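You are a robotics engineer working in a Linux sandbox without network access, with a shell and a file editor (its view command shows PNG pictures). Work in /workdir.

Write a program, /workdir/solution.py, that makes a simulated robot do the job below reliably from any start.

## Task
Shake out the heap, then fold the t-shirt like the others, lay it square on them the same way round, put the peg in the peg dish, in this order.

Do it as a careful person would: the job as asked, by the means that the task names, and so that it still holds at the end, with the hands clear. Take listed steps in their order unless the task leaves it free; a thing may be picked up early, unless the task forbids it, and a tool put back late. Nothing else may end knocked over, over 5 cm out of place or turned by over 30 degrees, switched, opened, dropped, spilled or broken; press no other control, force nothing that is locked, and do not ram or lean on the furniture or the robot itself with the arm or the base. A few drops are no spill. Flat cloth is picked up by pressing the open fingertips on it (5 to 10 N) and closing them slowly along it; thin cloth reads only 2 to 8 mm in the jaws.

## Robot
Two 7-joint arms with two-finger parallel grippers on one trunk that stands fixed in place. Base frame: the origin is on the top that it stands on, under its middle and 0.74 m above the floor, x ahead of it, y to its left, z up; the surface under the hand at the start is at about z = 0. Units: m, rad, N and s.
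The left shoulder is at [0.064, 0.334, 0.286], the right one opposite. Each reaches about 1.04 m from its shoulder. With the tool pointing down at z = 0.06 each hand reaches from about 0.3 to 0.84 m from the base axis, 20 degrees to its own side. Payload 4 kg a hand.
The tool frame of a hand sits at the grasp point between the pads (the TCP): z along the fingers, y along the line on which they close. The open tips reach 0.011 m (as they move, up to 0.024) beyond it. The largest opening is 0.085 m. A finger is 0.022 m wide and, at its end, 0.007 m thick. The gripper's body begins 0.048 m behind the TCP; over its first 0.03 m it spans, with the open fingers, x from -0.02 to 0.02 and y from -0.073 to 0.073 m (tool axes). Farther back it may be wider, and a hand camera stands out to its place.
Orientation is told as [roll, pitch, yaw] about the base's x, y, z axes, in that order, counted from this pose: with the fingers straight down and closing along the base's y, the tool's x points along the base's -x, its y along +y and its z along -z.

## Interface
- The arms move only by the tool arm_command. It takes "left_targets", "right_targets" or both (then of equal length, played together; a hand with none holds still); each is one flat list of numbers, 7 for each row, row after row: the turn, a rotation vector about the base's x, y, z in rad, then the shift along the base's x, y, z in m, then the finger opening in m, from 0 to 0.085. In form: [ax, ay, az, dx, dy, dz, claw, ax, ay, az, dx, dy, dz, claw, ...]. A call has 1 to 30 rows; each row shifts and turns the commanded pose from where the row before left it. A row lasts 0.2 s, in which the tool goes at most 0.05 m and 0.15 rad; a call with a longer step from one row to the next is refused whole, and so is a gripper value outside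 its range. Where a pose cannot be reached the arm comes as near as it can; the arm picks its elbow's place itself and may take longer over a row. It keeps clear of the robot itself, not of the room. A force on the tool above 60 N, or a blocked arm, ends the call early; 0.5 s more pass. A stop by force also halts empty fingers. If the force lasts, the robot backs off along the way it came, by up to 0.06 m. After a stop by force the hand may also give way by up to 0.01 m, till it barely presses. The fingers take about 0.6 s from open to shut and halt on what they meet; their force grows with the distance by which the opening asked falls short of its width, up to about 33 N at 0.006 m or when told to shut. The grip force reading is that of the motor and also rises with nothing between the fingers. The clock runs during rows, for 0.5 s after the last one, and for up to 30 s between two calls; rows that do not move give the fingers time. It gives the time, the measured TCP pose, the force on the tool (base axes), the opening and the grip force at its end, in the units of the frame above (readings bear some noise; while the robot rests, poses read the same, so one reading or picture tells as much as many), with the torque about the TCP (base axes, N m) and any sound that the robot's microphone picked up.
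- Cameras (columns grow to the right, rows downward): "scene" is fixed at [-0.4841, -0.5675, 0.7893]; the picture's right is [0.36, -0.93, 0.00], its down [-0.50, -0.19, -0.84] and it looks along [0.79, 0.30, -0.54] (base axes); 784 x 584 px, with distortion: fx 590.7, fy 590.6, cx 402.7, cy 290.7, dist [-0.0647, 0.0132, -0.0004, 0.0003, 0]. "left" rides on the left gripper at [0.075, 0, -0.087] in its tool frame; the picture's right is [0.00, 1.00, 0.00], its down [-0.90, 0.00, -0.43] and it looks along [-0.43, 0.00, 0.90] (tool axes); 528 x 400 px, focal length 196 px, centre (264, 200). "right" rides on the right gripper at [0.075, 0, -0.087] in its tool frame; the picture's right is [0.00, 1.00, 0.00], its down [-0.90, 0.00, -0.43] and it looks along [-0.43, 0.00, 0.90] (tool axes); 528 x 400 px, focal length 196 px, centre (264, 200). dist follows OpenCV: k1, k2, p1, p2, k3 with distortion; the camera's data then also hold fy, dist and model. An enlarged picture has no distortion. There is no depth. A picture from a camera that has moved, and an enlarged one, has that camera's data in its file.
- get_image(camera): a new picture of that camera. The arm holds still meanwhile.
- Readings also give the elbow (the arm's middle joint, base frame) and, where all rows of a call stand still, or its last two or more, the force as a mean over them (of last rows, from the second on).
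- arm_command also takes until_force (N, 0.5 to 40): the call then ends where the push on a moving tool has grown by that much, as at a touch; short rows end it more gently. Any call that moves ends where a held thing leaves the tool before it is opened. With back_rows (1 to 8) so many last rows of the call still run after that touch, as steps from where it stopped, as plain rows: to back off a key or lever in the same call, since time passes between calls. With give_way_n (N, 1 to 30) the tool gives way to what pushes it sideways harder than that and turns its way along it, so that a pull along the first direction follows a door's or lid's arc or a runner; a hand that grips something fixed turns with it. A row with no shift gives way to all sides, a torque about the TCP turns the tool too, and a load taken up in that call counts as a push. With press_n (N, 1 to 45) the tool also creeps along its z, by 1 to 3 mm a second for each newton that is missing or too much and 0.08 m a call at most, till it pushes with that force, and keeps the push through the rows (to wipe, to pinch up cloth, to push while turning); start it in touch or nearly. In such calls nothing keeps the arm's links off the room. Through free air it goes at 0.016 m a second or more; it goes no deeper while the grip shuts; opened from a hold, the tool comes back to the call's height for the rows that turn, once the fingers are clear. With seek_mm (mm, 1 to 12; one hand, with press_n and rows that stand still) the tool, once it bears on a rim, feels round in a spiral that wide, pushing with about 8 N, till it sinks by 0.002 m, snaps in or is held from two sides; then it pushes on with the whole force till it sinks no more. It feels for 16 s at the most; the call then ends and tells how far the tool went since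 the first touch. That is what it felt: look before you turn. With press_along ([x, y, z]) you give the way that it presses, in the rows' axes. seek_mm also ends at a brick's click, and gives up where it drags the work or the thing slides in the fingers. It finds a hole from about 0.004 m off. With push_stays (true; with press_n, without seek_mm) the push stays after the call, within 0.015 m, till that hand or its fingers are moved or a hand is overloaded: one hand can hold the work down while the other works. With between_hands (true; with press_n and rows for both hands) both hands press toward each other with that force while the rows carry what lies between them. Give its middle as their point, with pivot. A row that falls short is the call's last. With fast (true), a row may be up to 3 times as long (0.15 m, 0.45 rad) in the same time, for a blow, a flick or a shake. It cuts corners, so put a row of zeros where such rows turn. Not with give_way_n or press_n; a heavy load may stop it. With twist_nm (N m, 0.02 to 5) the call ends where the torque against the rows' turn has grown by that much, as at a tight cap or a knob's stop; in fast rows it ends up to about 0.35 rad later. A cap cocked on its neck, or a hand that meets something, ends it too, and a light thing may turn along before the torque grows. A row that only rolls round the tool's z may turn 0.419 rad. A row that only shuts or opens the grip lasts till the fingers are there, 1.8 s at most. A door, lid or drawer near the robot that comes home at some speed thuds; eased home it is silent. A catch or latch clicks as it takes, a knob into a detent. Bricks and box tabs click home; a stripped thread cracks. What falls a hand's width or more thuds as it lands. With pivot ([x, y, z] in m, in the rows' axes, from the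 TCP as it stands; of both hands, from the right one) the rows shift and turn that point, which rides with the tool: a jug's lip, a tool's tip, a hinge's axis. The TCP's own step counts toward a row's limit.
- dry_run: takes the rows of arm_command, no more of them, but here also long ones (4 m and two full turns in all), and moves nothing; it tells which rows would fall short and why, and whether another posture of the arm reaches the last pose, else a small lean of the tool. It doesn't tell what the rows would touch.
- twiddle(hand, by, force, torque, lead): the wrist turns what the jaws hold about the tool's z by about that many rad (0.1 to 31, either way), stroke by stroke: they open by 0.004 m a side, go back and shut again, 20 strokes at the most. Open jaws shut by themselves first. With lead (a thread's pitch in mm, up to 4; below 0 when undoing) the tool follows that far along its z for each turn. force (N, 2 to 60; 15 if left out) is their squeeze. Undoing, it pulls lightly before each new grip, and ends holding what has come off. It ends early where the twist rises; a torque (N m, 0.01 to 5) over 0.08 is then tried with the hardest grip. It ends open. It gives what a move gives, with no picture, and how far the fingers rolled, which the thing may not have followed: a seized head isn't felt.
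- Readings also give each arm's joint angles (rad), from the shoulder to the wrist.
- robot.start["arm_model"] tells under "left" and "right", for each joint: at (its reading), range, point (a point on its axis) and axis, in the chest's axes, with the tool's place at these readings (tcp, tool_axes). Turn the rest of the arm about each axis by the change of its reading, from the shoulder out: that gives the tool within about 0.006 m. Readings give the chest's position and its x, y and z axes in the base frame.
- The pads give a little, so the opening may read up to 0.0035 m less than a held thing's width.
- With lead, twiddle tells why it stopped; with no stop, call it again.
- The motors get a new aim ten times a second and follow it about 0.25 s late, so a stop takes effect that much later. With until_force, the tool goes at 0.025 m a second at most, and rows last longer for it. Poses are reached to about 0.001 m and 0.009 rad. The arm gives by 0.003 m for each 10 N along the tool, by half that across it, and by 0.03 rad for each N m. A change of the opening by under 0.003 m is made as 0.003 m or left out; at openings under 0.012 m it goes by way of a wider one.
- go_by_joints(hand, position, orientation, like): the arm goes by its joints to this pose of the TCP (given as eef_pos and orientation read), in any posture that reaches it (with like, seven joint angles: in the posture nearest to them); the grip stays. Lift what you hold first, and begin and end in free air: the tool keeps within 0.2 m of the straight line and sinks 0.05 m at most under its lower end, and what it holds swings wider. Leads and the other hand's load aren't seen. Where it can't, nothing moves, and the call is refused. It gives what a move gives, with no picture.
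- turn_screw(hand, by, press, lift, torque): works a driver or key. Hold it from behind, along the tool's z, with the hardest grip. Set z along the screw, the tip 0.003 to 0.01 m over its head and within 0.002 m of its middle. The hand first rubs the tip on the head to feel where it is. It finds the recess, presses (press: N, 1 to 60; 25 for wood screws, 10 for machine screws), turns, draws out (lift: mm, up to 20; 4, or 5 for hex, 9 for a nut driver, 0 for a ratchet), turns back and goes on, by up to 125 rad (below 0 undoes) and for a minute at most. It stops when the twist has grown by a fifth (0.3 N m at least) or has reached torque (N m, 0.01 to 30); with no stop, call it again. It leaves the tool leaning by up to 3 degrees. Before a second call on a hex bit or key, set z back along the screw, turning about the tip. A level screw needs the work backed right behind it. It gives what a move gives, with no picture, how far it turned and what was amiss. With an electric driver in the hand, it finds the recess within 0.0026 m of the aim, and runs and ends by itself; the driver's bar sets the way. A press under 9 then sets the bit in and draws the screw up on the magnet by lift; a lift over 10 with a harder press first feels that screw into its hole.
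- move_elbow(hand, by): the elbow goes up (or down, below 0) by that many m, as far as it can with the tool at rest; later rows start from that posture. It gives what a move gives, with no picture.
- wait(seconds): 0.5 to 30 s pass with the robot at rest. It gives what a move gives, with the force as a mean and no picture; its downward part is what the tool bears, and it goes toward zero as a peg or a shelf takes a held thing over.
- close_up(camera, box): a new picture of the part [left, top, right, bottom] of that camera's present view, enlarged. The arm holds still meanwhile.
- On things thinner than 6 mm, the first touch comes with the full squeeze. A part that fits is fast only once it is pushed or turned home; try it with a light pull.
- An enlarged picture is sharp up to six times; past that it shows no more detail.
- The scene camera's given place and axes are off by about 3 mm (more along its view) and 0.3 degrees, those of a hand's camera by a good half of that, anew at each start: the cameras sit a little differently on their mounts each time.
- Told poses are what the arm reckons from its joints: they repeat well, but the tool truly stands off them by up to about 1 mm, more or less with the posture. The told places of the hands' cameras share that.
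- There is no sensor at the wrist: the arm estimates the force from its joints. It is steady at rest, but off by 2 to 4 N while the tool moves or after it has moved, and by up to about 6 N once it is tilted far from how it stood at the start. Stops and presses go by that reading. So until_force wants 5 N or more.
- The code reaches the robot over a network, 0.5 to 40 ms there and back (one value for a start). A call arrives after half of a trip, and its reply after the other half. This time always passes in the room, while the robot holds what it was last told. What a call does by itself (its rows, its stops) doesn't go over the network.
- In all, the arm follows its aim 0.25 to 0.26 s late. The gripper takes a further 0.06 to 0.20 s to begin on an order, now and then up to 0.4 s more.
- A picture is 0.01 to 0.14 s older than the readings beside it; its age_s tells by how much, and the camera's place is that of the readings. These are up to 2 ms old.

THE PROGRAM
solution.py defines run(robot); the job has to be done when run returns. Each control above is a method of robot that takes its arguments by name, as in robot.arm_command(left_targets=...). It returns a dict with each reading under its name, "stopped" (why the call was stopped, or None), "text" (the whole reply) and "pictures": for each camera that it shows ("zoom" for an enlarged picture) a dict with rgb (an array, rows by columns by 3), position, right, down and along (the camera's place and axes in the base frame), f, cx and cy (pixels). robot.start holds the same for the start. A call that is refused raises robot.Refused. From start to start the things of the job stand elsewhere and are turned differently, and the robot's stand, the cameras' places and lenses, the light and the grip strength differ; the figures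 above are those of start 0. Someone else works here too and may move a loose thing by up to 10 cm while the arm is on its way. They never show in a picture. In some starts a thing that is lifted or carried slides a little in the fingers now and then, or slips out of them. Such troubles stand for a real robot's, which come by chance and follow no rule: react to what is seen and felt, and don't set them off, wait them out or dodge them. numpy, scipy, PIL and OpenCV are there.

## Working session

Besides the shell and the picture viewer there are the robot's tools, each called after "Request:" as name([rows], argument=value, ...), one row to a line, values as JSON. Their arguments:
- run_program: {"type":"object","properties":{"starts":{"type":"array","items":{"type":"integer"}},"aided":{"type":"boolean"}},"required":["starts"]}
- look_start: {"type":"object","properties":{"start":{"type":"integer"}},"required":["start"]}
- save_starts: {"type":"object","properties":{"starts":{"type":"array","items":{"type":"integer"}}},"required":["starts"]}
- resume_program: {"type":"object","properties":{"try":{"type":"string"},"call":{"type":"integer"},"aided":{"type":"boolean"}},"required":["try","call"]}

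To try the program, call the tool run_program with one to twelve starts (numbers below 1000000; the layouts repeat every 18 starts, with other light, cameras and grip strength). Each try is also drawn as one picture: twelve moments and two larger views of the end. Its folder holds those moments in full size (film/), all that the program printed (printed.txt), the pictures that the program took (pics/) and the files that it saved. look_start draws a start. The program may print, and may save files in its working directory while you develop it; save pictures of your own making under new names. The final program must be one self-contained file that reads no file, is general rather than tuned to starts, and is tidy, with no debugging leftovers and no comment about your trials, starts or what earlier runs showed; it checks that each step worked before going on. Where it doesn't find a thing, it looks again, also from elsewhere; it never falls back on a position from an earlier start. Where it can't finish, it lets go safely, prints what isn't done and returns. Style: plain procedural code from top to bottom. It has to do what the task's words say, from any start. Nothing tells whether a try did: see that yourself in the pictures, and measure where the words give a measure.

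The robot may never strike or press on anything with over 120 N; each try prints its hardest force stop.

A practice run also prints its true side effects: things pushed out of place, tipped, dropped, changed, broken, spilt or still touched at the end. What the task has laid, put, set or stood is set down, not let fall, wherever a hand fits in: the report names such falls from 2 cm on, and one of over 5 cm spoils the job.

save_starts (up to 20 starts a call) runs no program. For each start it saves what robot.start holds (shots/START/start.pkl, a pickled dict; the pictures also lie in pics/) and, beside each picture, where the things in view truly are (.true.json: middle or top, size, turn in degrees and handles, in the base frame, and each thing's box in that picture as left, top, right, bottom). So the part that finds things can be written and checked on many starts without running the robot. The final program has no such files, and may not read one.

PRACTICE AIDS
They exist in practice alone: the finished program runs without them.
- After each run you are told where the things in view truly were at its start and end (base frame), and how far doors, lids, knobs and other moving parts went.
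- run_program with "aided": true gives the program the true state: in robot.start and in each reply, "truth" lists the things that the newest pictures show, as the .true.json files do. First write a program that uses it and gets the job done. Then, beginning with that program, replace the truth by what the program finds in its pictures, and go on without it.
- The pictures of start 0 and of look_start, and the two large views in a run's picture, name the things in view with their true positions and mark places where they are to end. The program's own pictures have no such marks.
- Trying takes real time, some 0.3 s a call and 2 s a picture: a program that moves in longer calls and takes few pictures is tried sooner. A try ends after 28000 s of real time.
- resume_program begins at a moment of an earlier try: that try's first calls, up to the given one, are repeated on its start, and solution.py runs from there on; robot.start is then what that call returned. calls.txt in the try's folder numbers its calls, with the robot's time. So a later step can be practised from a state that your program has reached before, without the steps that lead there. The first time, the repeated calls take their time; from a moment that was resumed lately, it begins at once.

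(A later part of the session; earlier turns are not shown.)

View /workdir/v/m0.png

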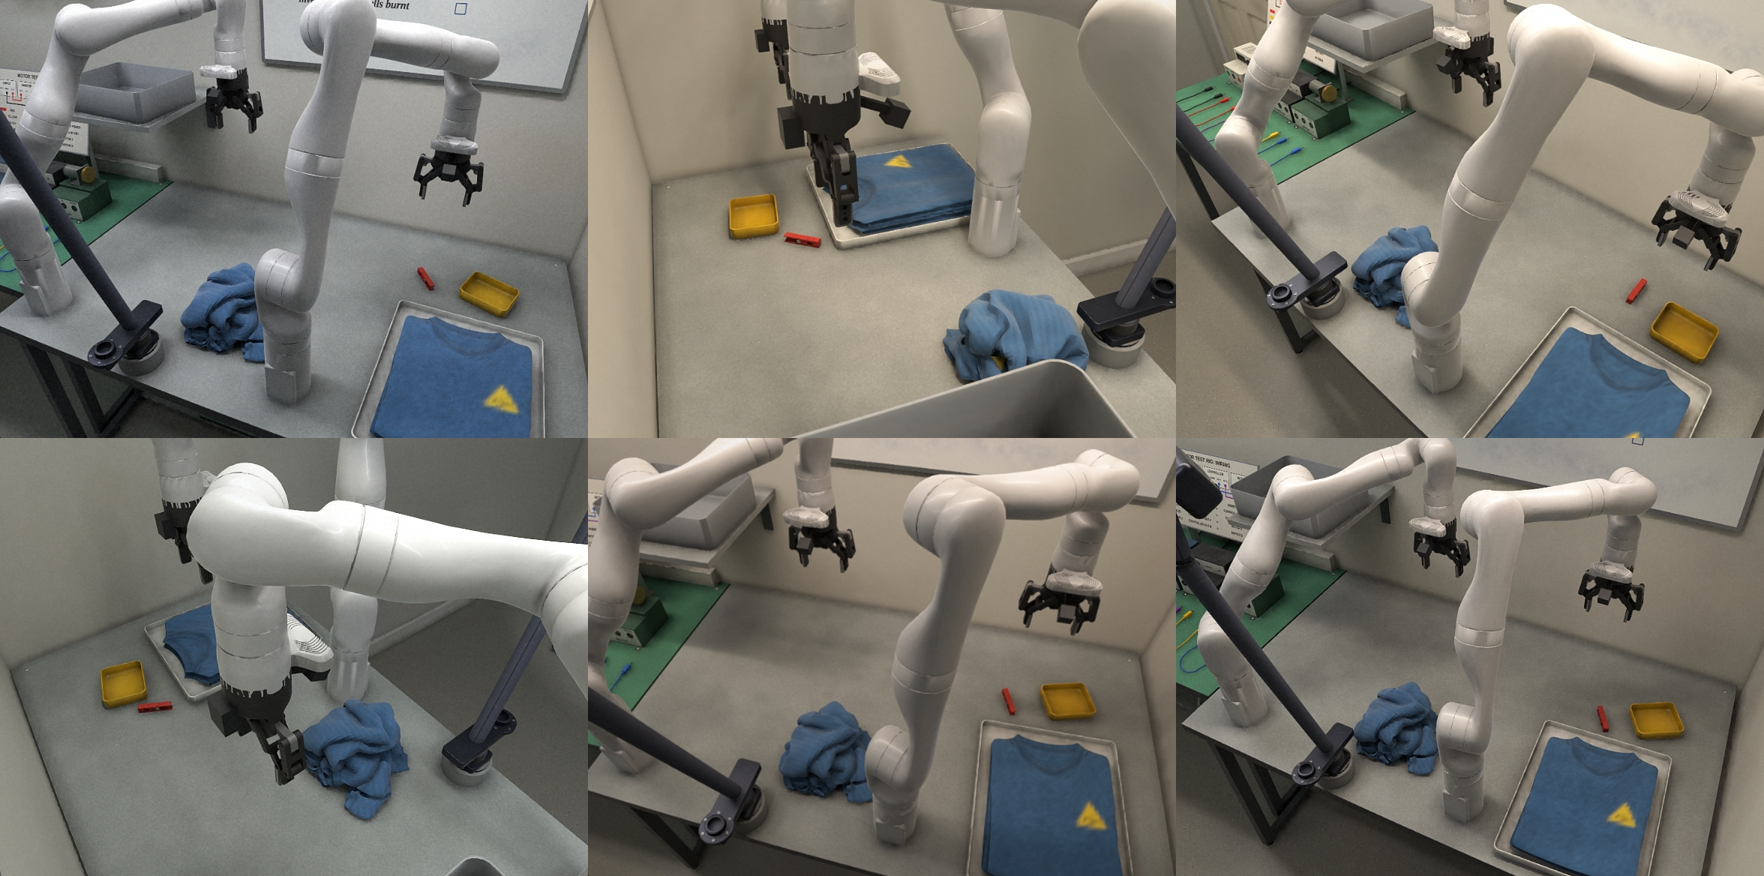

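View /workdir/v/m1.png

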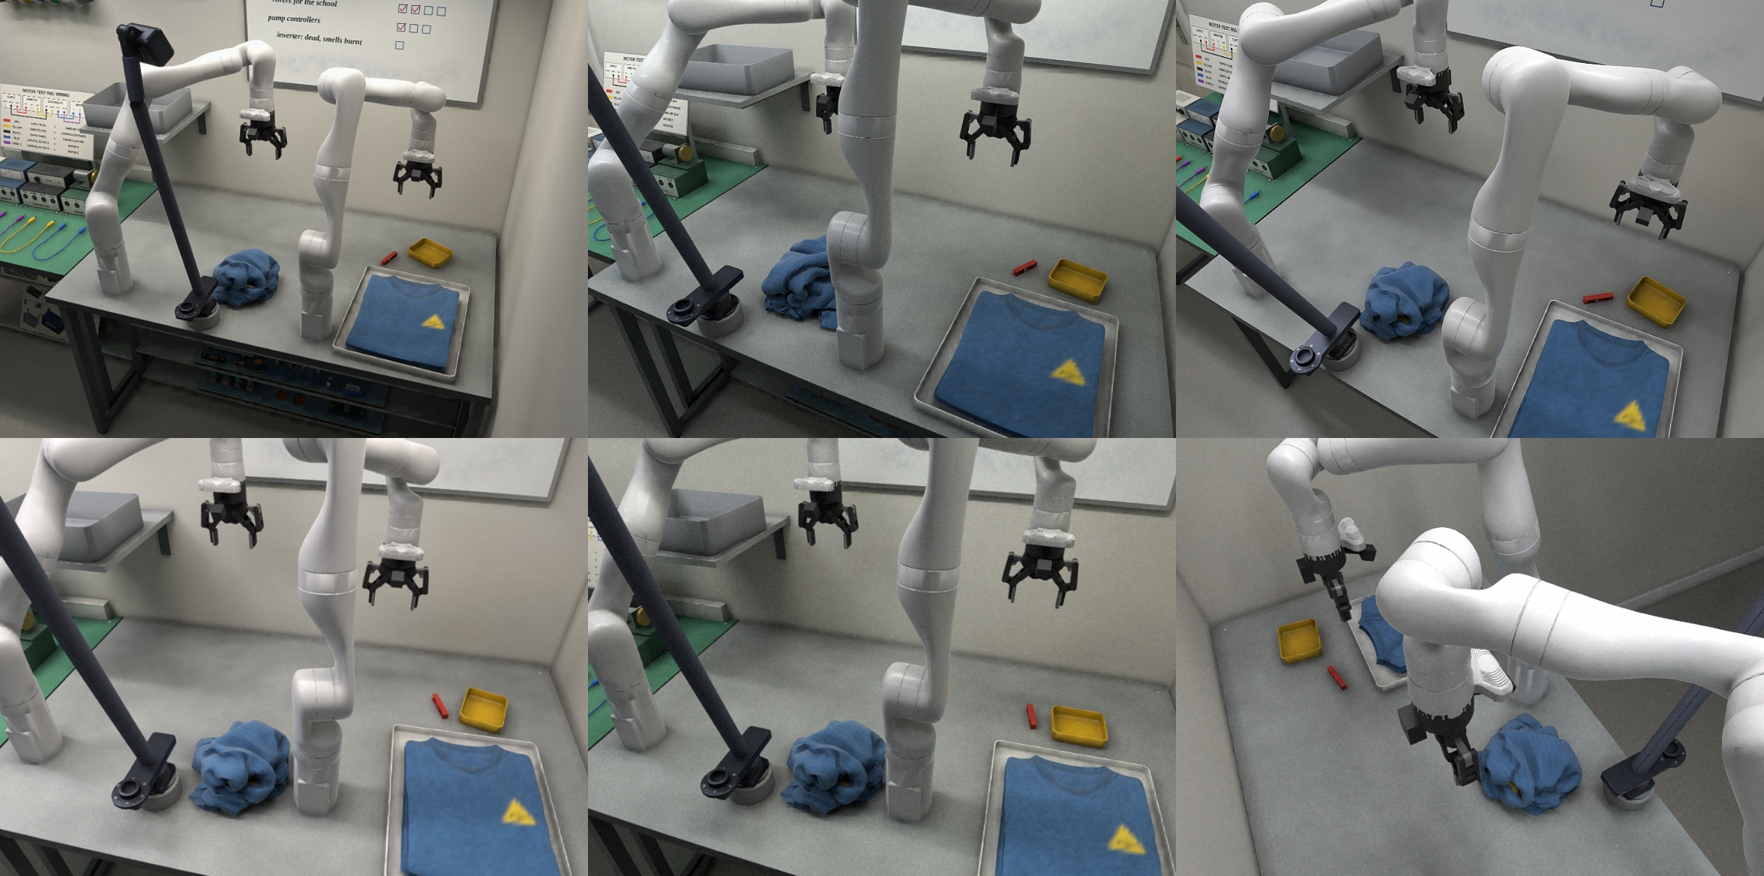

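View /workdir/v/m2.png

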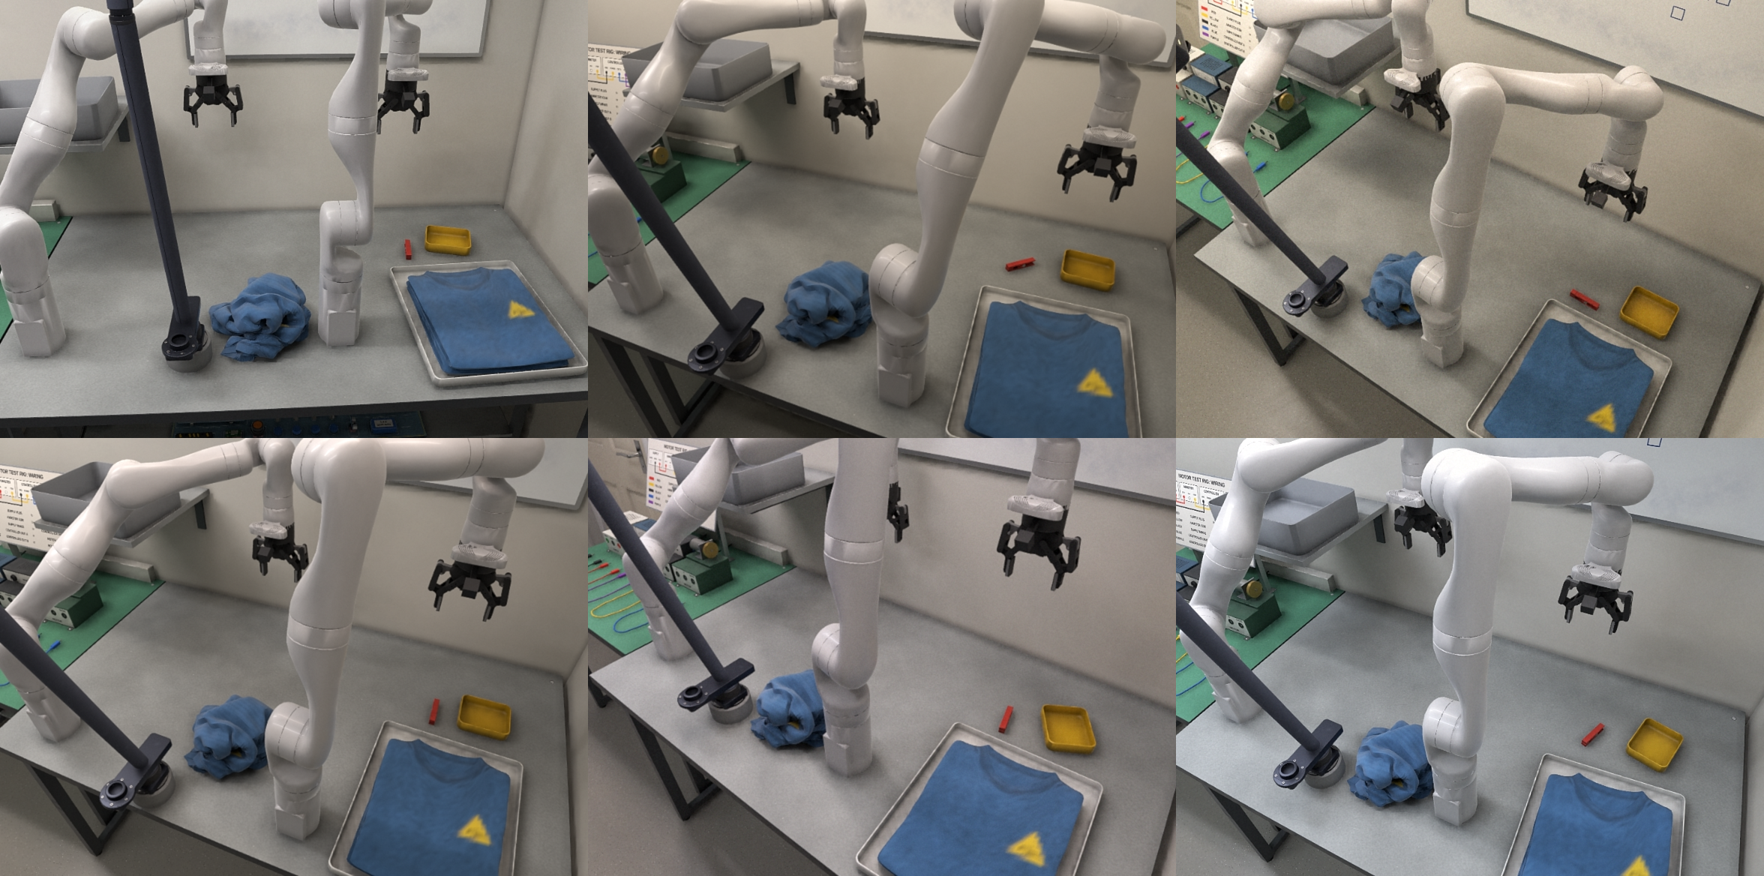

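```bash
cd /workdir; python3 -c "
import json,pickle
for s in range(18):
    d=pickle.load(open(f'shots/{s}/start.pkl','rb'))
    print(s,d['left_eef_pos'],d['right_eef_pos'],d['left_orientation'],d['right_orientation'],d['chest position'],d['pictures']['scene']['position'],d['pictures']['scene']['f'],d['pictures']['left']['f'])
    seen=set()
    for c in ['scene','left','right']:
      for t in json.load(open(f'shots/{s}/pics/000_{c}.true.json'))['things']:
        t.pop('box',None)
        k=json.dumps(t)
        if k in seen or 'top' in t: continue
        seen.add(k); print('    ',*[f'{v}' if kk=='name' else f'{kk}={v}' for kk,v in t.items() if kk not in('tilt','corners')])
"
```

```text
0 [0.4591, -0.0232, 0.3823] [0.4453, -0.5571, 0.2915] [0.001, 0.002, 0.004] [0.002, 0.002, 0.002] [0.0001, -0.0002, 0.286] [-0.4841 -0.5675  0.7893] 590.7 195.9
     blue work t-shirt centre=[0.169, -0.135, 0.041] top_z=0.132 own_corners=[[0.074, -0.147, 0.009], [0.177, -0.113, 0.001], [0.082, -0.242, 0.008], [0.095, -0.071, 0.001]] lies_open=0.12 neck=[0.275, -0.169, 0.004]
     peg centre=[0.498, -0.551, 0.009] size=[0.014, 0.08, 0.018] yaw=123.0 foot_top_z=[0.0, 0.018]
     peg dish centre=[0.485, -0.714, 0.015] size=[0.125, 0.105, 0.03] yaw=-112.0 foot_top_z=[0.0, 0.03]
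     laundry tote centre=[0.517, 0.355, 0.423] size=[0.31, 0.24, 0.085] yaw=-95.0 foot_top_z=[0.38, 0.465]
     folded work t-shirt centre=[0.164, -0.662, 0.033] size=[0.286, 0.372, 0.02] yaw=-92.0 foot_top_z=[0.024, 0.043]
     folded work t-shirt centre=[0.178, -0.662, 0.013] size=[0.286, 0.372, 0.02] yaw=-93.0 foot_top_z=[0.0, 0.026]
     shirt tray centre=[0.169, -0.661, 0.013] size=[0.335, 0.4, 0.026] yaw=-92.0 foot_top_z=[0.0, 0.026]
1 [0.4532, -0.0781, 0.364] [0.4072, -0.6327, 0.2878] [0.0, 0.0, 0.002] [0.0, 0.0, 0.0] [-0.0001, 0.0001, 0.2859] [0.5817 0.4934 0.7483] 749.2 195.9
     blue work t-shirt centre=[0.169, -0.035, 0.041] top_z=0.132 own_corners=[[0.074, -0.047, 0.009], [0.177, -0.013, 0.001], [0.082, -0.142, 0.008], [0.094, 0.029, 0.001]] lies_open=0.12 neck=[0.275, -0.069, 0.004]
     peg centre=[0.437, -0.465, 0.009] size=[0.014, 0.08, 0.018] yaw=-126.0 foot_top_z=[0.0, 0.018]
     peg dish centre=[0.523, -0.579, 0.015] size=[0.125, 0.105, 0.03] yaw=-96.0 foot_top_z=[0.0, 0.03]
     folded work t-shirt centre=[0.165, -0.577, 0.033] size=[0.286, 0.372, 0.02] yaw=-91.0 foot_top_z=[0.024, 0.043]
     folded work t-shirt centre=[0.18, -0.575, 0.013] size=[0.286, 0.372, 0.02] yaw=-92.0 foot_top_z=[0.0, 0.026]
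     shirt tray centre=[0.171, -0.575, 0.013] size=[0.335, 0.4, 0.026] yaw=-91.0 foot_top_z=[0.0, 0.026]
2 [0.4551, -0.0636, 0.3824] [0.4341, -0.6149, 0.2733] [0.0, 0.0, 0.0] [0.0, 0.0, -0.002] [-0.0002, 0.0001, 0.2859] [-0.2577 -0.7118  0.9088] 625.5 195.9
     blue work t-shirt centre=[0.169, -0.085, 0.041] top_z=0.132 own_corners=[[0.074, -0.097, 0.009], [0.177, -0.063, 0.001], [0.082, -0.192, 0.008], [0.095, -0.021, 0.001]] lies_open=0.12 neck=[0.274, -0.119, 0.004]
     peg centre=[0.519, -0.539, 0.009] size=[0.014, 0.08, 0.018] yaw=91.0 foot_top_z=[0.0, 0.018]
     peg dish centre=[0.479, -0.676, 0.015] size=[0.125, 0.105, 0.03] yaw=-89.0 foot_top_z=[0.0, 0.03]
     folded work t-shirt centre=[0.174, -0.626, 0.033] size=[0.286, 0.372, 0.02] yaw=-86.0 foot_top_z=[0.024, 0.043]
     folded work t-shirt centre=[0.187, -0.618, 0.013] size=[0.286, 0.372, 0.02] yaw=-88.0 foot_top_z=[0.0, 0.026]
     shirt tray centre=[0.179, -0.623, 0.013] size=[0.335, 0.4, 0.026] yaw=-87.0 foot_top_z=[0.0, 0.026]
3 [0.4568, -0.0534, 0.3828] [0.3304, -0.493, 0.3828] [0.0, 0.0, 0.0] [0.0, 0.0, 0.0] [-0.0001, 0.0, 0.2858] [0.6226 0.2528 0.8648] 622.7 195.9
     blue work t-shirt centre=[0.181, -0.165, 0.041] top_z=0.132 own_corners=[[0.276, -0.153, 0.009], [0.173, -0.187, 0.001], [0.268, -0.058, 0.008], [0.256, -0.229, 0.001]] lies_open=0.12 neck=[0.075, -0.131, 0.004]
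     peg centre=[0.474, -0.558, 0.009] size=[0.014, 0.08, 0.018] yaw=62.0 foot_top_z=[0.0, 0.018]
     laundry tote centre=[0.51, 0.355, 0.423] size=[0.31, 0.24, 0.085] yaw=-90.0 foot_top_z=[0.38, 0.465]
     folded work t-shirt centre=[0.185, -0.677, 0.033] size=[0.286, 0.372, 0.02] yaw=-92.0 foot_top_z=[0.024, 0.043]
     folded work t-shirt centre=[0.2, -0.676, 0.013] size=[0.286, 0.372, 0.02] yaw=-93.0 foot_top_z=[0.0, 0.026]
     shirt tray centre=[0.19, -0.675, 0.013] size=[0.335, 0.4, 0.026] yaw=-92.0 foot_top_z=[0.0, 0.026]
4 [0.4554, -0.0638, 0.3688] [0.3953, -0.5729, 0.3522] [0.0, 0.0, 0.002] [0.0, 0.0, 0.0] [-0.0002, -0.0, 0.2857] [-0.3235 -0.4168  0.9715] 591.4 195.9
     blue work t-shirt centre=[0.169, -0.135, 0.041] top_z=0.132 own_corners=[[0.074, -0.147, 0.009], [0.177, -0.113, 0.001], [0.082, -0.242, 0.008], [0.095, -0.071, 0.001]] lies_open=0.12 neck=[0.275, -0.169, 0.004]
     peg centre=[0.454, -0.552, 0.009] size=[0.014, 0.08, 0.018] yaw=110.0 foot_top_z=[0.0, 0.018]
     peg dish centre=[0.487, -0.705, 0.015] size=[0.125, 0.105, 0.03] yaw=-72.0 foot_top_z=[0.0, 0.03]
     folded work t-shirt centre=[0.169, -0.662, 0.033] size=[0.286, 0.372, 0.02] yaw=-87.0 foot_top_z=[0.024, 0.043]
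     folded work t-shirt centre=[0.182, -0.656, 0.013] size=[0.286, 0.372, 0.02] yaw=-89.0 foot_top_z=[0.0, 0.026]
     shirt tray centre=[0.174, -0.66, 0.013] size=[0.335, 0.4, 0.026] yaw=-88.0 foot_top_z=[0.0, 0.026]
     laundry tote centre=[0.542, 0.351, 0.423] size=[0.31, 0.24, 0.085] yaw=-90.0 foot_top_z=[0.38, 0.465]
5 [0.4524, -0.082, 0.3564] [0.4803, -0.5071, 0.3422] [0.0, 0.0, 0.0] [0.0, 0.0, 0.0] [0.0001, -0.0001, 0.2859] [-0.5806 -0.6702  1.1786] 749.2 195.9
     blue work t-shirt centre=[0.169, -0.085, 0.041] top_z=0.132 own_corners=[[0.074, -0.097, 0.009], [0.177, -0.063, 0.001], [0.082, -0.192, 0.008], [0.095, -0.021, 0.001]] lies_open=0.12 neck=[0.274, -0.119, 0.004]
     peg centre=[0.449, -0.557, 0.009] size=[0.014, 0.08, 0.018] yaw=-61.0 foot_top_z=[0.0, 0.018]
     peg dish centre=[0.498, -0.689, 0.015] size=[0.125, 0.105, 0.03] yaw=-61.0 foot_top_z=[0.0, 0.03]
     folded work t-shirt centre=[0.175, -0.601, 0.033] size=[0.286, 0.372, 0.02] yaw=-86.0 foot_top_z=[0.024, 0.043]
6 [0.3699, -0.0672, 0.3831] [0.4412, -0.539, 0.2858] [0.002, 0.0, 0.002] [0.0, 0.0, 0.002] [-0.0001, -0.0, 0.2858] [-1.1115 -0.6471  1.1431] 749.2 195.9
     blue work t-shirt centre=[0.181, -0.065, 0.041] top_z=0.132 own_corners=[[0.276, -0.053, 0.009], [0.173, -0.087, 0.001], [0.268, 0.042, 0.008], [0.256, -0.129, 0.001]] lies_open=0.12 neck=[0.076, -0.031, 0.004]
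     peg centre=[0.458, -0.476, 0.009] size=[0.014, 0.08, 0.018] yaw=65.0 foot_top_z=[0.0, 0.018]
     peg dish centre=[0.519, -0.608, 0.015] size=[0.125, 0.105, 0.03] yaw=-118.0 foot_top_z=[0.0, 0.03]
     folded work t-shirt centre=[0.167, -0.575, 0.033] size=[0.286, 0.372, 0.02] yaw=-92.0 foot_top_z=[0.024, 0.043]
     folded work t-shirt centre=[0.182, -0.576, 0.013] size=[0.286, 0.372, 0.02] yaw=-94.0 foot_top_z=[0.0, 0.026]
     shirt tray centre=[0.173, -0.574, 0.013] size=[0.335, 0.4, 0.026] yaw=-93.0 foot_top_z=[0.0, 0.026]
7 [0.4524, -0.0839, 0.3127] [0.3934, -0.4875, 0.3392] [0.0, -0.002, 0.0] [0.002, 0.002, 0.002] [0.0001, -0.0001, 0.2858] [-0.5106 -0.6449  0.7295] 589.8 195.9
     blue work t-shirt centre=[0.169, -0.135, 0.041] top_z=0.132 own_corners=[[0.074, -0.147, 0.009], [0.177, -0.113, 0.001], [0.082, -0.242, 0.008], [0.095, -0.071, 0.001]] lies_open=0.12 neck=[0.274, -0.169, 0.004]
     peg centre=[0.479, -0.597, 0.009] size=[0.014, 0.08, 0.018] yaw=57.0 foot_top_z=[0.0, 0.018]
     peg dish centre=[0.473, -0.729, 0.015] size=[0.125, 0.105, 0.03] yaw=-102.0 foot_top_z=[0.0, 0.03]
     folded work t-shirt centre=[0.163, -0.654, 0.033] size=[0.286, 0.372, 0.02] yaw=-92.0 foot_top_z=[0.024, 0.043]
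     folded work t-shirt centre=[0.178, -0.653, 0.013] size=[0.286, 0.372, 0.02] yaw=-93.0 foot_top_z=[0.0, 0.026]
     shirt tray centre=[0.169, -0.652, 0.013] size=[0.335, 0.4, 0.026] yaw=-92.0 foot_top_z=[0.0, 0.026]
8 [0.4589, -0.0104, 0.3826] [0.4373, -0.5313, 0.299] [0.001, 0.002, 0.0] [0.0, 0.0, 0.003] [-0.0001, 0.0003, 0.2858] [-0.2927 -0.5319  0.9571] 581.9 195.9
     blue work t-shirt centre=[0.181, -0.065, 0.041] top_z=0.132 own_corners=[[0.276, -0.053, 0.009], [0.173, -0.087, 0.001], [0.268, 0.042, 0.008], [0.256, -0.129, 0.001]] lies_open=0.12 neck=[0.076, -0.031, 0.004]
     peg centre=[0.44, -0.496, 0.009] size=[0.014, 0.08, 0.018] yaw=38.0 foot_top_z=[0.0, 0.018]
     peg dish centre=[0.493, -0.633, 0.015] size=[0.125, 0.105, 0.03] yaw=-104.0 foot_top_z=[0.0, 0.03]
     folded work t-shirt centre=[0.173, -0.568, 0.033] size=[0.286, 0.372, 0.02] yaw=-86.0 foot_top_z=[0.024, 0.043]
     folded work t-shirt centre=[0.186, -0.56, 0.013] size=[0.286, 0.372, 0.02] yaw=-88.0 foot_top_z=[0.0, 0.026]
     shirt tray centre=[0.178, -0.565, 0.013] size=[0.335, 0.4, 0.026] yaw=-87.0 foot_top_z=[0.0, 0.026]
9 [0.4568, -0.0528, 0.3832] [0.4161, -0.4447, 0.2839] [-0.002, 0.0, 0.0] [0.0, 0.0, 0.0] [0.0001, 0.0001, 0.2857] [-0.5417 -0.4128  0.8153] 610.0 195.9
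     blue work t-shirt centre=[0.081, -0.165, 0.041] top_z=0.132 own_corners=[[0.176, -0.153, 0.009], [0.073, -0.187, 0.001], [0.168, -0.058, 0.008], [0.156, -0.229, 0.001]] lies_open=0.12 neck=[-0.024, -0.131, 0.004]
     peg centre=[0.39, -0.601, 0.009] size=[0.014, 0.08, 0.018] yaw=-71.0 foot_top_z=[0.0, 0.018]
     peg dish centre=[0.388, -0.71, 0.015] size=[0.125, 0.105, 0.03] yaw=-15.0 foot_top_z=[0.0, 0.03]
     laundry tote centre=[0.403, 0.364, 0.423] size=[0.31, 0.24, 0.085] yaw=-90.0 foot_top_z=[0.38, 0.465]
10 [0.4592, -0.0159, 0.383] [0.3692, -0.5155, 0.3398] [0.0, 0.0, 0.002] [0.0, 0.0, 0.0] [-0.0, 0.0, 0.2859] [-0.535  -0.4699  0.7638] 604.1 195.9
     blue work t-shirt centre=[0.081, -0.165, 0.041] top_z=0.132 own_corners=[[0.176, -0.153, 0.009], [0.073, -0.187, 0.001], [0.168, -0.058, 0.008], [0.156, -0.229, 0.001]] lies_open=0.12 neck=[-0.024, -0.131, 0.004]
     peg centre=[0.393, -0.562, 0.009] size=[0.014, 0.08, 0.018] yaw=100.0 foot_top_z=[0.0, 0.018]
     peg dish centre=[0.378, -0.672, 0.015] size=[0.125, 0.105, 0.03] yaw=91.0 foot_top_z=[0.0, 0.03]
     laundry tote centre=[0.423, 0.354, 0.423] size=[0.31, 0.24, 0.085] yaw=-94.0 foot_top_z=[0.38, 0.465]
11 [0.3698, -0.069, 0.3741] [0.4106, -0.5326, 0.2865] [-0.002, 0.0, 0.0] [0.0, 0.0, 0.0] [0.0002, -0.0001, 0.2858] [0.4806 0.2407 0.9686] 634.2 195.9
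     blue work t-shirt centre=[0.169, -0.135, 0.041] top_z=0.132 own_corners=[[0.074, -0.147, 0.009], [0.177, -0.113, 0.001], [0.082, -0.242, 0.008], [0.095, -0.071, 0.001]] lies_open=0.12 neck=[0.274, -0.169, 0.004]
     peg centre=[0.467, -0.577, 0.009] size=[0.014, 0.08, 0.018] yaw=11.0 foot_top_z=[0.0, 0.018]
     folded work t-shirt centre=[0.18, -0.652, 0.033] size=[0.286, 0.372, 0.02] yaw=-89.0 foot_top_z=[0.024, 0.043]
     peg dish centre=[0.522, -0.74, 0.015] size=[0.125, 0.105, 0.03] yaw=-97.0 foot_top_z=[0.0, 0.03]
     folded work t-shirt centre=[0.195, -0.649, 0.013] size=[0.286, 0.372, 0.02] yaw=-91.0 foot_top_z=[0.0, 0.026]
     shirt tray centre=[0.185, -0.65, 0.013] size=[0.335, 0.4, 0.026] yaw=-90.0 foot_top_z=[0.0, 0.026]
12 [0.4579, -0.0483, 0.3628] [0.3772, -0.5008, 0.3656] [0.0, -0.002, 0.0] [0.0, 0.0, 0.0] [0.0, 0.0002, 0.2856] [-0.9169 -0.1798  0.8565] 749.2 195.9
     blue work t-shirt centre=[0.081, -0.165, 0.041] top_z=0.132 own_corners=[[0.176, -0.153, 0.009], [0.073, -0.187, 0.001], [0.168, -0.058, 0.008], [0.156, -0.229, 0.001]] lies_open=0.12 neck=[-0.025, -0.131, 0.004]
     peg centre=[0.38, -0.563, 0.009] size=[0.014, 0.08, 0.018] yaw=-100.0 foot_top_z=[0.0, 0.018]
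     peg dish centre=[0.41, -0.684, 0.015] size=[0.125, 0.105, 0.03] yaw=-106.0 foot_top_z=[0.0, 0.03]
     laundry tote centre=[0.415, 0.355, 0.423] size=[0.31, 0.24, 0.085] yaw=-87.0 foot_top_z=[0.38, 0.465]
13 [0.5427, -0.0211, 0.2822] [0.4426, -0.6082, 0.2867] [0.0, 0.0, 0.0] [0.0, 0.0, 0.003] [-0.0002, 0.0, 0.2857] [-0.4616 -0.5058  0.795 ] 616.6 195.9
     blue work t-shirt centre=[0.181, -0.115, 0.041] top_z=0.132 own_corners=[[0.276, -0.103, 0.009], [0.173, -0.137, 0.001], [0.268, -0.008, 0.008], [0.256, -0.179, 0.001]] lies_open=0.12 neck=[0.076, -0.081, 0.004]
     peg centre=[0.498, -0.503, 0.009] size=[0.014, 0.08, 0.018] yaw=-140.0 foot_top_z=[0.0, 0.018]
     peg dish centre=[0.526, -0.667, 0.015] size=[0.125, 0.105, 0.03] yaw=-92.0 foot_top_z=[0.0, 0.03]
     folded work t-shirt centre=[0.174, -0.602, 0.033] size=[0.286, 0.372, 0.02] yaw=-87.0 foot_top_z=[0.024, 0.043]
     folded work t-shirt centre=[0.187, -0.596, 0.013] size=[0.286, 0.372, 0.02] yaw=-89.0 foot_top_z=[0.0, 0.026]
     shirt tray centre=[0.179, -0.6, 0.013] size=[0.335, 0.4, 0.026] yaw=-88.0 foot_top_z=[0.0, 0.026]
     laundry tote centre=[0.51, 0.405, 0.423] size=[0.31, 0.24, 0.085] yaw=-90.0 foot_top_z=[0.38, 0.465]
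14 [0.3703, -0.0658, 0.383] [0.4078, -0.5417, 0.3253] [0.002, -0.004, 0.0] [-0.002, 0.002, 0.0] [-0.0, 0.0, 0.2858] [-0.4392 -0.7682  1.2477] 749.2 195.9
     blue work t-shirt centre=[0.131, -0.165, 0.041] top_z=0.132 own_corners=[[0.226, -0.153, 0.009], [0.123, -0.187, 0.001], [0.218, -0.058, 0.008], [0.206, -0.229, 0.001]] lies_open=0.12 neck=[0.026, -0.131, 0.004]
     peg centre=[0.371, -0.553, 0.009] size=[0.014, 0.08, 0.018] yaw=177.0 foot_top_z=[0.0, 0.018]
     peg dish centre=[0.423, -0.708, 0.015] size=[0.125, 0.105, 0.03] yaw=-90.0 foot_top_z=[0.0, 0.03]
     folded work t-shirt centre=[0.117, -0.65, 0.033] size=[0.286, 0.372, 0.02] yaw=-88.0 foot_top_z=[0.024, 0.043]
     laundry tote centre=[0.473, 0.355, 0.423] size=[0.31, 0.24, 0.085] yaw=-92.0 foot_top_z=[0.38, 0.465]
     folded work t-shirt centre=[0.131, -0.645, 0.013] size=[0.286, 0.372, 0.02] yaw=-90.0 foot_top_z=[0.0, 0.026]
     shirt tray centre=[0.122, -0.648, 0.013] size=[0.335, 0.4, 0.026] yaw=-89.0 foot_top_z=[0.0, 0.026]
15 [0.5363, -0.0882, 0.2738] [0.4073, -0.5437, 0.3691] [0.0, 0.0, 0.0] [0.0, 0.0, 0.0] [0.0001, 0.0001, 0.2858] [-0.3762 -0.5111  0.8874] 590.0 195.9
     blue work t-shirt centre=[0.181, -0.115, 0.041] top_z=0.132 own_corners=[[0.276, -0.103, 0.009], [0.173, -0.137, 0.001], [0.268, -0.008, 0.008], [0.256, -0.179, 0.001]] lies_open=0.12 neck=[0.075, -0.081, 0.004]
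     peg centre=[0.46, -0.55, 0.009] size=[0.014, 0.08, 0.018] yaw=-90.0 foot_top_z=[0.0, 0.018]
     peg dish centre=[0.481, -0.673, 0.015] size=[0.125, 0.105, 0.03] yaw=-90.0 foot_top_z=[0.0, 0.03]
     folded work t-shirt centre=[0.163, -0.599, 0.033] size=[0.286, 0.372, 0.02] yaw=-91.0 foot_top_z=[0.024, 0.043]
     folded work t-shirt centre=[0.178, -0.599, 0.013] size=[0.286, 0.372, 0.02] yaw=-93.0 foot_top_z=[0.0, 0.026]
     shirt tray centre=[0.168, -0.597, 0.013] size=[0.335, 0.4, 0.026] yaw=-92.0 foot_top_z=[0.0, 0.026]
16 [0.5398, -0.0611, 0.2834] [0.3675, -0.5422, 0.3778] [0.002, 0.0, 0.001] [-0.002, -0.002, 0.0] [0.0002, 0.0001, 0.2858] [-0.406  -0.7783  0.7775] 603.0 195.9
     blue work t-shirt centre=[0.081, -0.165, 0.041] top_z=0.132 own_corners=[[0.176, -0.153, 0.009], [0.073, -0.187, 0.001], [0.168, -0.058, 0.008], [0.156, -0.229, 0.001]] lies_open=0.12 neck=[-0.024, -0.131, 0.004]
     peg centre=[0.361, -0.555, 0.009] size=[0.014, 0.08, 0.018] yaw=-79.0 foot_top_z=[0.0, 0.018]
     peg dish centre=[0.409, -0.684, 0.015] size=[0.125, 0.105, 0.03] yaw=-151.0 foot_top_z=[0.0, 0.03]
17 [0.4574, -0.0473, 0.3828] [0.3939, -0.4899, 0.3426] [0.0, 0.0, 0.0] [0.002, 0.0, 0.0] [-0.0001, 0.0, 0.286] [-0.3859 -0.591   0.9331] 593.1 195.9
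     blue work t-shirt centre=[0.081, -0.165, 0.041] top_z=0.132 own_corners=[[0.176, -0.153, 0.009], [0.073, -0.187, 0.001], [0.168, -0.058, 0.008], [0.156, -0.229, 0.001]] lies_open=0.12 neck=[-0.024, -0.131, 0.004]
     peg centre=[0.381, -0.56, 0.009] size=[0.014, 0.08, 0.018] yaw=-111.0 foot_top_z=[0.0, 0.018]
     peg dish centre=[0.41, -0.71, 0.015] size=[0.125, 0.105, 0.03] yaw=-15.0 foot_top_z=[0.0, 0.03]
     laundry tote centre=[0.416, 0.355, 0.423] size=[0.31, 0.24, 0.085] yaw=-91.0 foot_top_z=[0.38, 0.465]
```

Request:
look_start(start=6)

```text
t: 0.0
left_eef_pos: [0.3699, -0.0672, 0.3831]
left_orientation: [0.002, 0.0, 0.002]
left_wrist_force: [0.0, 0.0, 0.0]
left_ft_torque: [0.0, 0.0, 0.0]
left_grip_width: 0.0851
left_finger_force: 0.1
left_joint angles: [0.944, 0.471, 0.072, 0.998, -0.031, 1.674, 2.258]
left_elbow: [0.1772, 0.178, 0.6609]
right_eef_pos: [0.4412, -0.539, 0.2858]
right_orientation: [0.0, 0.0, 0.002]
right_wrist_force: [0.0, 0.0, 0.0]
right_ft_torque: [0.0, 0.0, 0.0]
right_grip_width: 0.0851
right_finger_force: 0.1
right_joint angles: [-0.061, 0.353, 0.628, 1.553, -0.211, 1.304, -2.426]
right_elbow: [0.208, -0.346, 0.6788]
chest position: [-0.0001, -0.0, 0.2858]
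chest axes: [[1.0, 0.0004, 0.0], [-0.0004, 1.0, 0.0], [0.0, 0.0, 1.0]]
pictures: runs/002_start6/pics/000_scene.png, runs/002_start6/pics/000_right.png, runs/002_start6/pics/000_left.png
```

View /workdir/runs/002_start6/pics/000_scene.png

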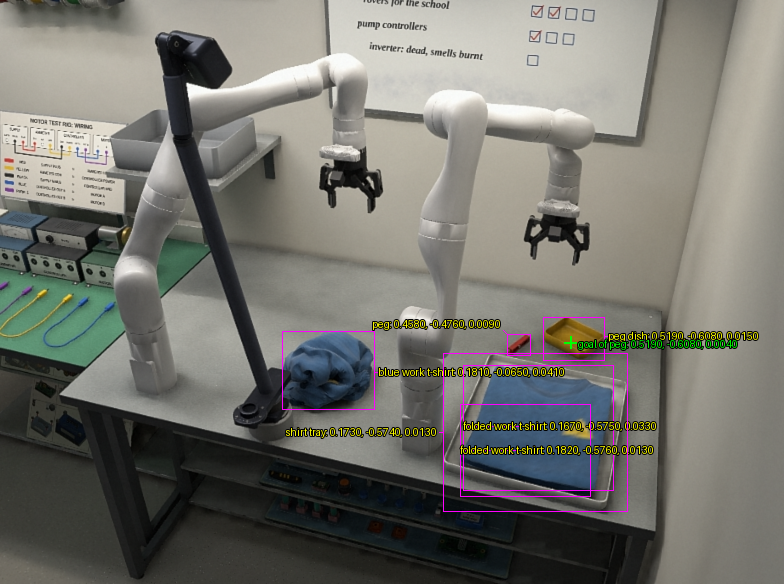

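```bash
cd /workdir; python3 -c "
from PIL import Image
im=Image.new('RGB',(528*3,400*4))
for i,s in enumerate([1,3,9,13,14,16]):
    im.paste(Image.open(f'shots/{s}/pics/000_left.png'),(528*(i%3),800*(i//3)))
    im.paste(Image.open(f'shots/{s}/pics/000_right.png'),(528*(i%3),800*(i//3)+400))
im.save(f'v/m.png')
"; which gcc g++ cc clang; python3 -V; pip list 2>/dev/null
```

```text
Python 3.13.15which: no gcc in (/usr/local/sbin:/usr/local/bin:/usr/sbin:/usr/bin:/sbin:/bin)
which: no g++ in (/usr/local/sbin:/usr/local/bin:/usr/sbin:/usr/bin:/sbin:/bin)
which: no cc in (/usr/local/sbin:/usr/local/bin:/usr/sbin:/usr/bin:/sbin:/bin)
which: no clang in (/usr/local/sbin:/usr/local/bin:/usr/sbin:/usr/bin:/sbin:/bin)
```

View /workdir/v/m.png

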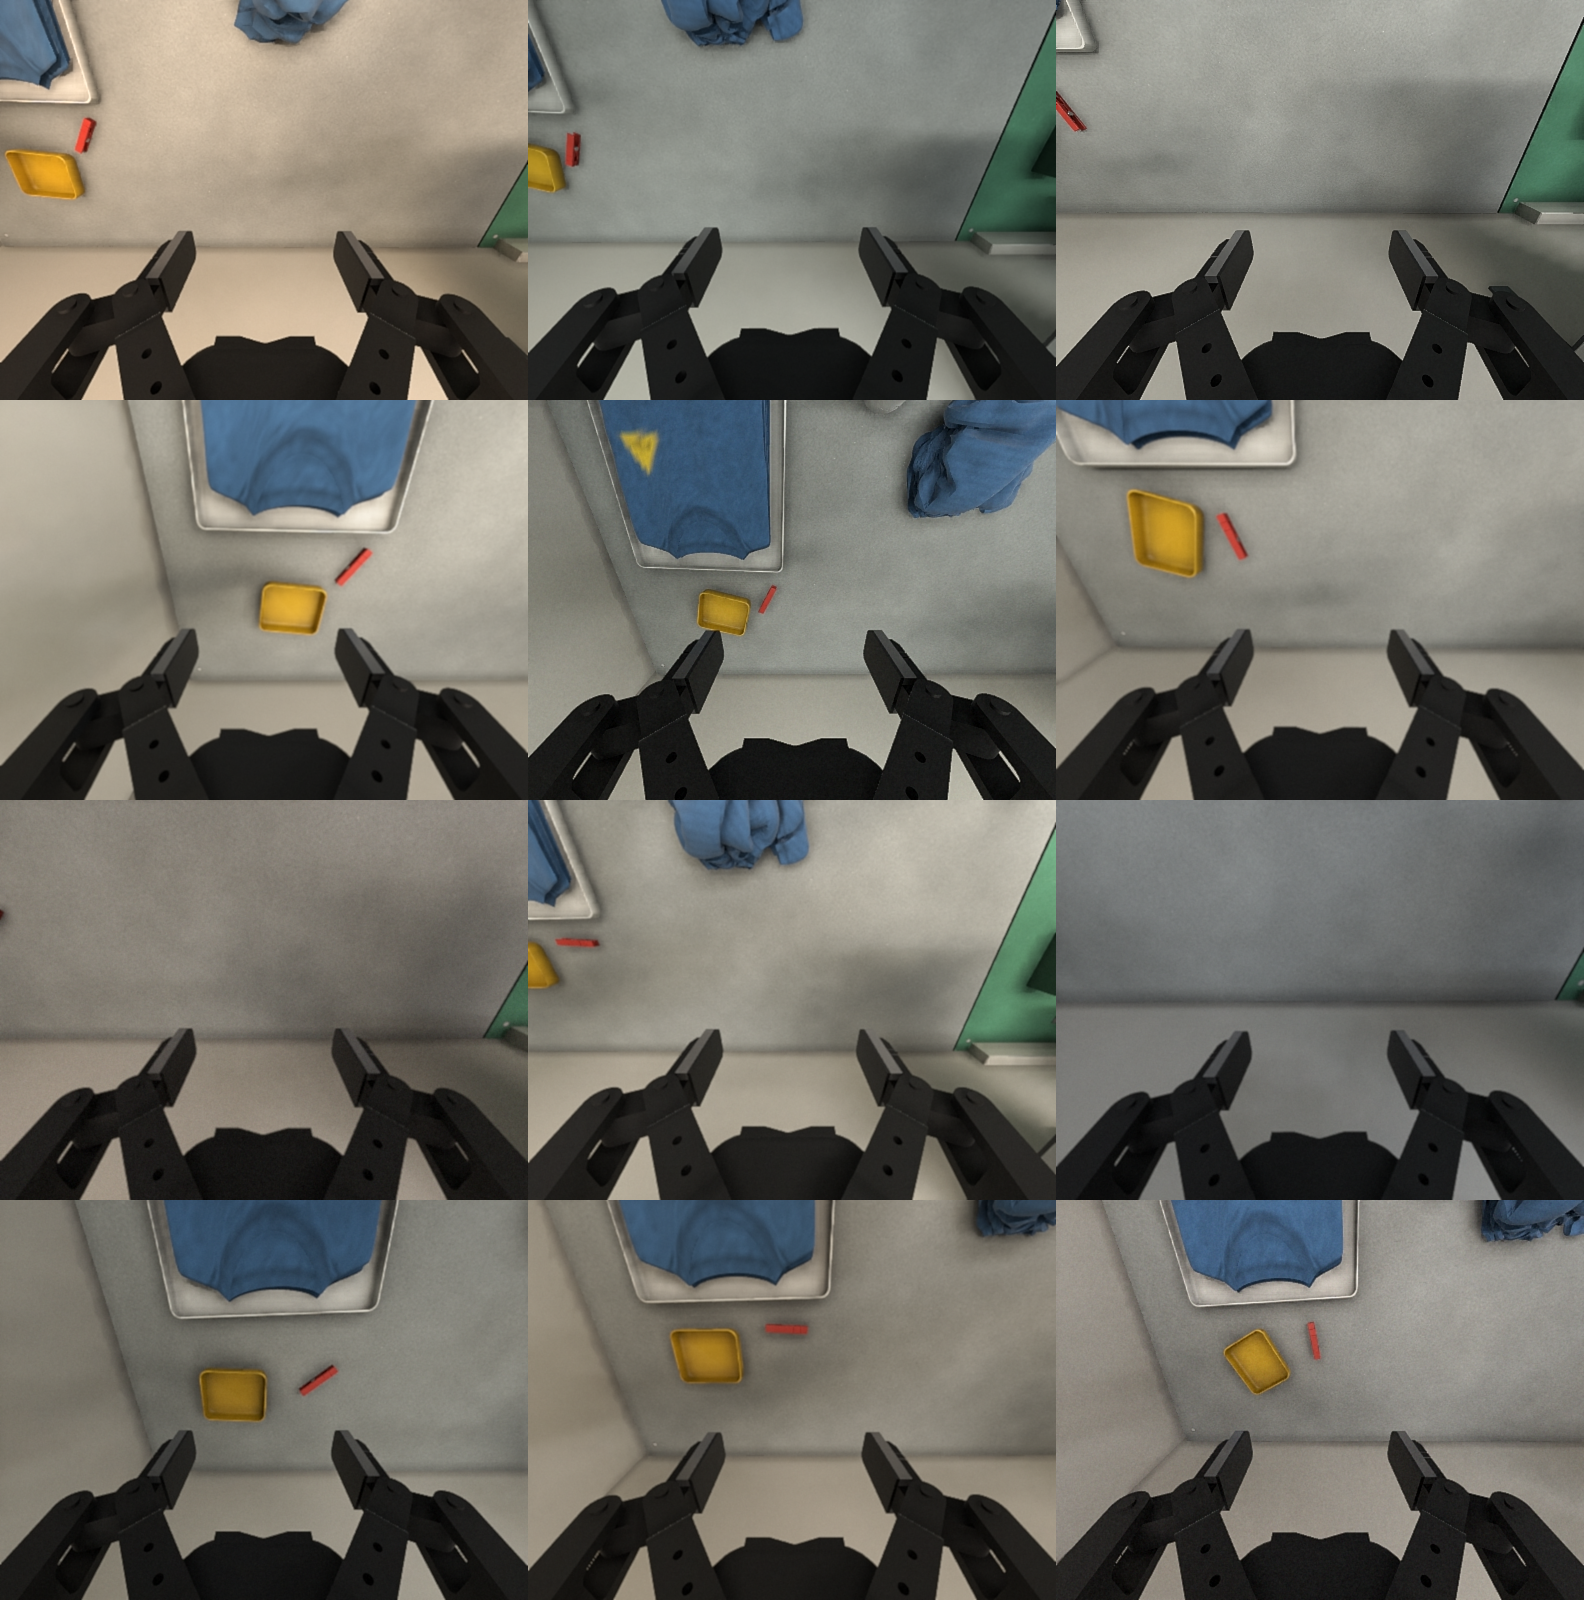

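```bash
cd /workdir; mkdir -p dev; cat > dev/base.py <<'EOF'
import time, pickle
import numpy as np, cv2
from scipy.spatial.transform import Rotation as Rot
np.set_printoptions(precision=3, suppress=True, linewidth=200)
R0 = np.diag([-1.0, 1.0, -1.0])
S = {}
def rpy(r, p, y): return Rot.from_euler('xyz', [r, p, y])
def begin(robot):
    S['robot'] = robot; S['last'] = robot.start; S['n'] = 0; S['t0'] = time.time()
    for h in ('left', 'right'):
        S[h] = dict(p=np.array(robot.start[h+'_eef_pos']), R=rpy(*robot.start[h+'_orientation']), g=0.085 if robot.start[h+'_grip_width'] > 0.03 else 0.0)
def sync(h):
    r = S['last']; S[h]['p'] = np.array(r[h+'_eef_pos']); S[h]['R'] = rpy(*r[h+'_orientation'])
def report(tag=''):
    r = S['last']
    print(f"[{time.time()-S['t0']:.0f}s t={r['t']:.1f}] {tag} stop={r['stopped']}", *[f"\n     {h[0]} {r[h+'_eef_pos']} {r[h+'_orientation']} F={r[h+'_wrist_force']} w={r[h+'_grip_width']} f={r[h+'_finger_force']}" for h in ('left', 'right')])
def truth(r=None):
    r = r or S['last']
    for t in (r.get('truth') or []):
        if isinstance(t, dict) and 'lies_open' in t: print('     T', {k: v for k, v in t.items() if k not in ('box', 'name')}); return t
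def move(left=None, right=None, v=0.045, w=0.14, n=None, hold=0, tag='', **kw):
    goals = {h: g for h, g in (('left', left), ('right', right)) if g is not None}
    steps = {}; N = 1
    for h, g in goals.items():
        p = np.array(g.get('p', S[h]['p']), float) + np.array(g.get('d', [0, 0, 0]), float); R = g.get('R', S[h]['R'])
        d = p - S[h]['p']; a = (R * S[h]['R'].inv()).as_rotvec()
        N = max(N, int(np.ceil(np.linalg.norm(d) / v)), int(np.ceil(np.linalg.norm(a) / w)))
        steps[h] = (a, d, S[h]['g'], g.get('g', S[h]['g']), p, R)
    N = max(N, n or 1)
    rows = {h: [list(a / N) + list(d / N) + [g0 + (g1 - g0) * (i + 1) / N] for i in range(N)] + [[0] * 6 + [g1]] * hold for h, (a, d, g0, g1, p, R) in steps.items()}
    for i in range(0, N + hold, 30):
        S['last'] = S['robot'].arm_command(**{h + '_targets': [float(x) for r in rows[h][i:i + 30] for x in r] for h in rows}, **kw)
        if S['last']['stopped']: break
    for h, (a, d, g0, g1, p, R) in steps.items():
        S[h]['g'] = g1; sync(h)
    report(tag)
    return S['last']
def pic(cam, name=None):
    r = S['robot'].get_image(camera=cam); p = r['pictures'][cam]
    S['n'] += 1
    pickle.dump(p, open(f"p{S['n']:02d}_{name or ''}_{cam}.pkl", 'wb'))
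    print(f"[{time.time()-S['t0']:.0f}s] pic {S['n']} {cam} {name}")
    truth(r)
    return p
EOF
cat > dev/e1.py <<'EOF'
def run(robot):
    import os
    print(os.getcwd(), os.listdir('.'), [m for m in dir(robot) if not m.startswith('_')])
    begin(robot)
    print(robot.start.get('truth'))
    r = move(left=dict(p=[0.25, 0.1, 0.55]), right=dict(p=[0.25, -0.25, 0.55]), tag='look')
    print(r['text']); print(r.keys(), r['pictures'].keys())
    pic('left'); pic('right')
    move(left=dict(p=[0.28, 0.15, 0.6], R=rpy(0, 0.4, 0)), right=dict(p=[0.22, -0.135, 0.3]), tag='over')
    pic('left'); pic('right')
    move(right=dict(p=[0.19, -0.135, 0.16]), tag='over')
    move(right=dict(p=[0.19, -0.135, 0.08]), tag='down', until_force=8)
    move(right=dict(g=0), n=3, hold=2, tag='close')
    move(right=dict(p=[0.3, -0.2, 0.5]), tag='lift')
    pic('scene')
    move(right=dict(p=[0.35, -0.2, 0.8], R=rpy(0, -0.6, 0)), tag='lift')
    pic('scene'); pic('left')
    print(S['last']['text'])
EOF
cat > mk.sh <<'EOF'
#!/bin/bash
cat "$@" > /workdir/solution.py
EOF
chmod +x mk.sh; ./mk.sh dev/base.py dev/e1.py
```

```text
(no output)
```

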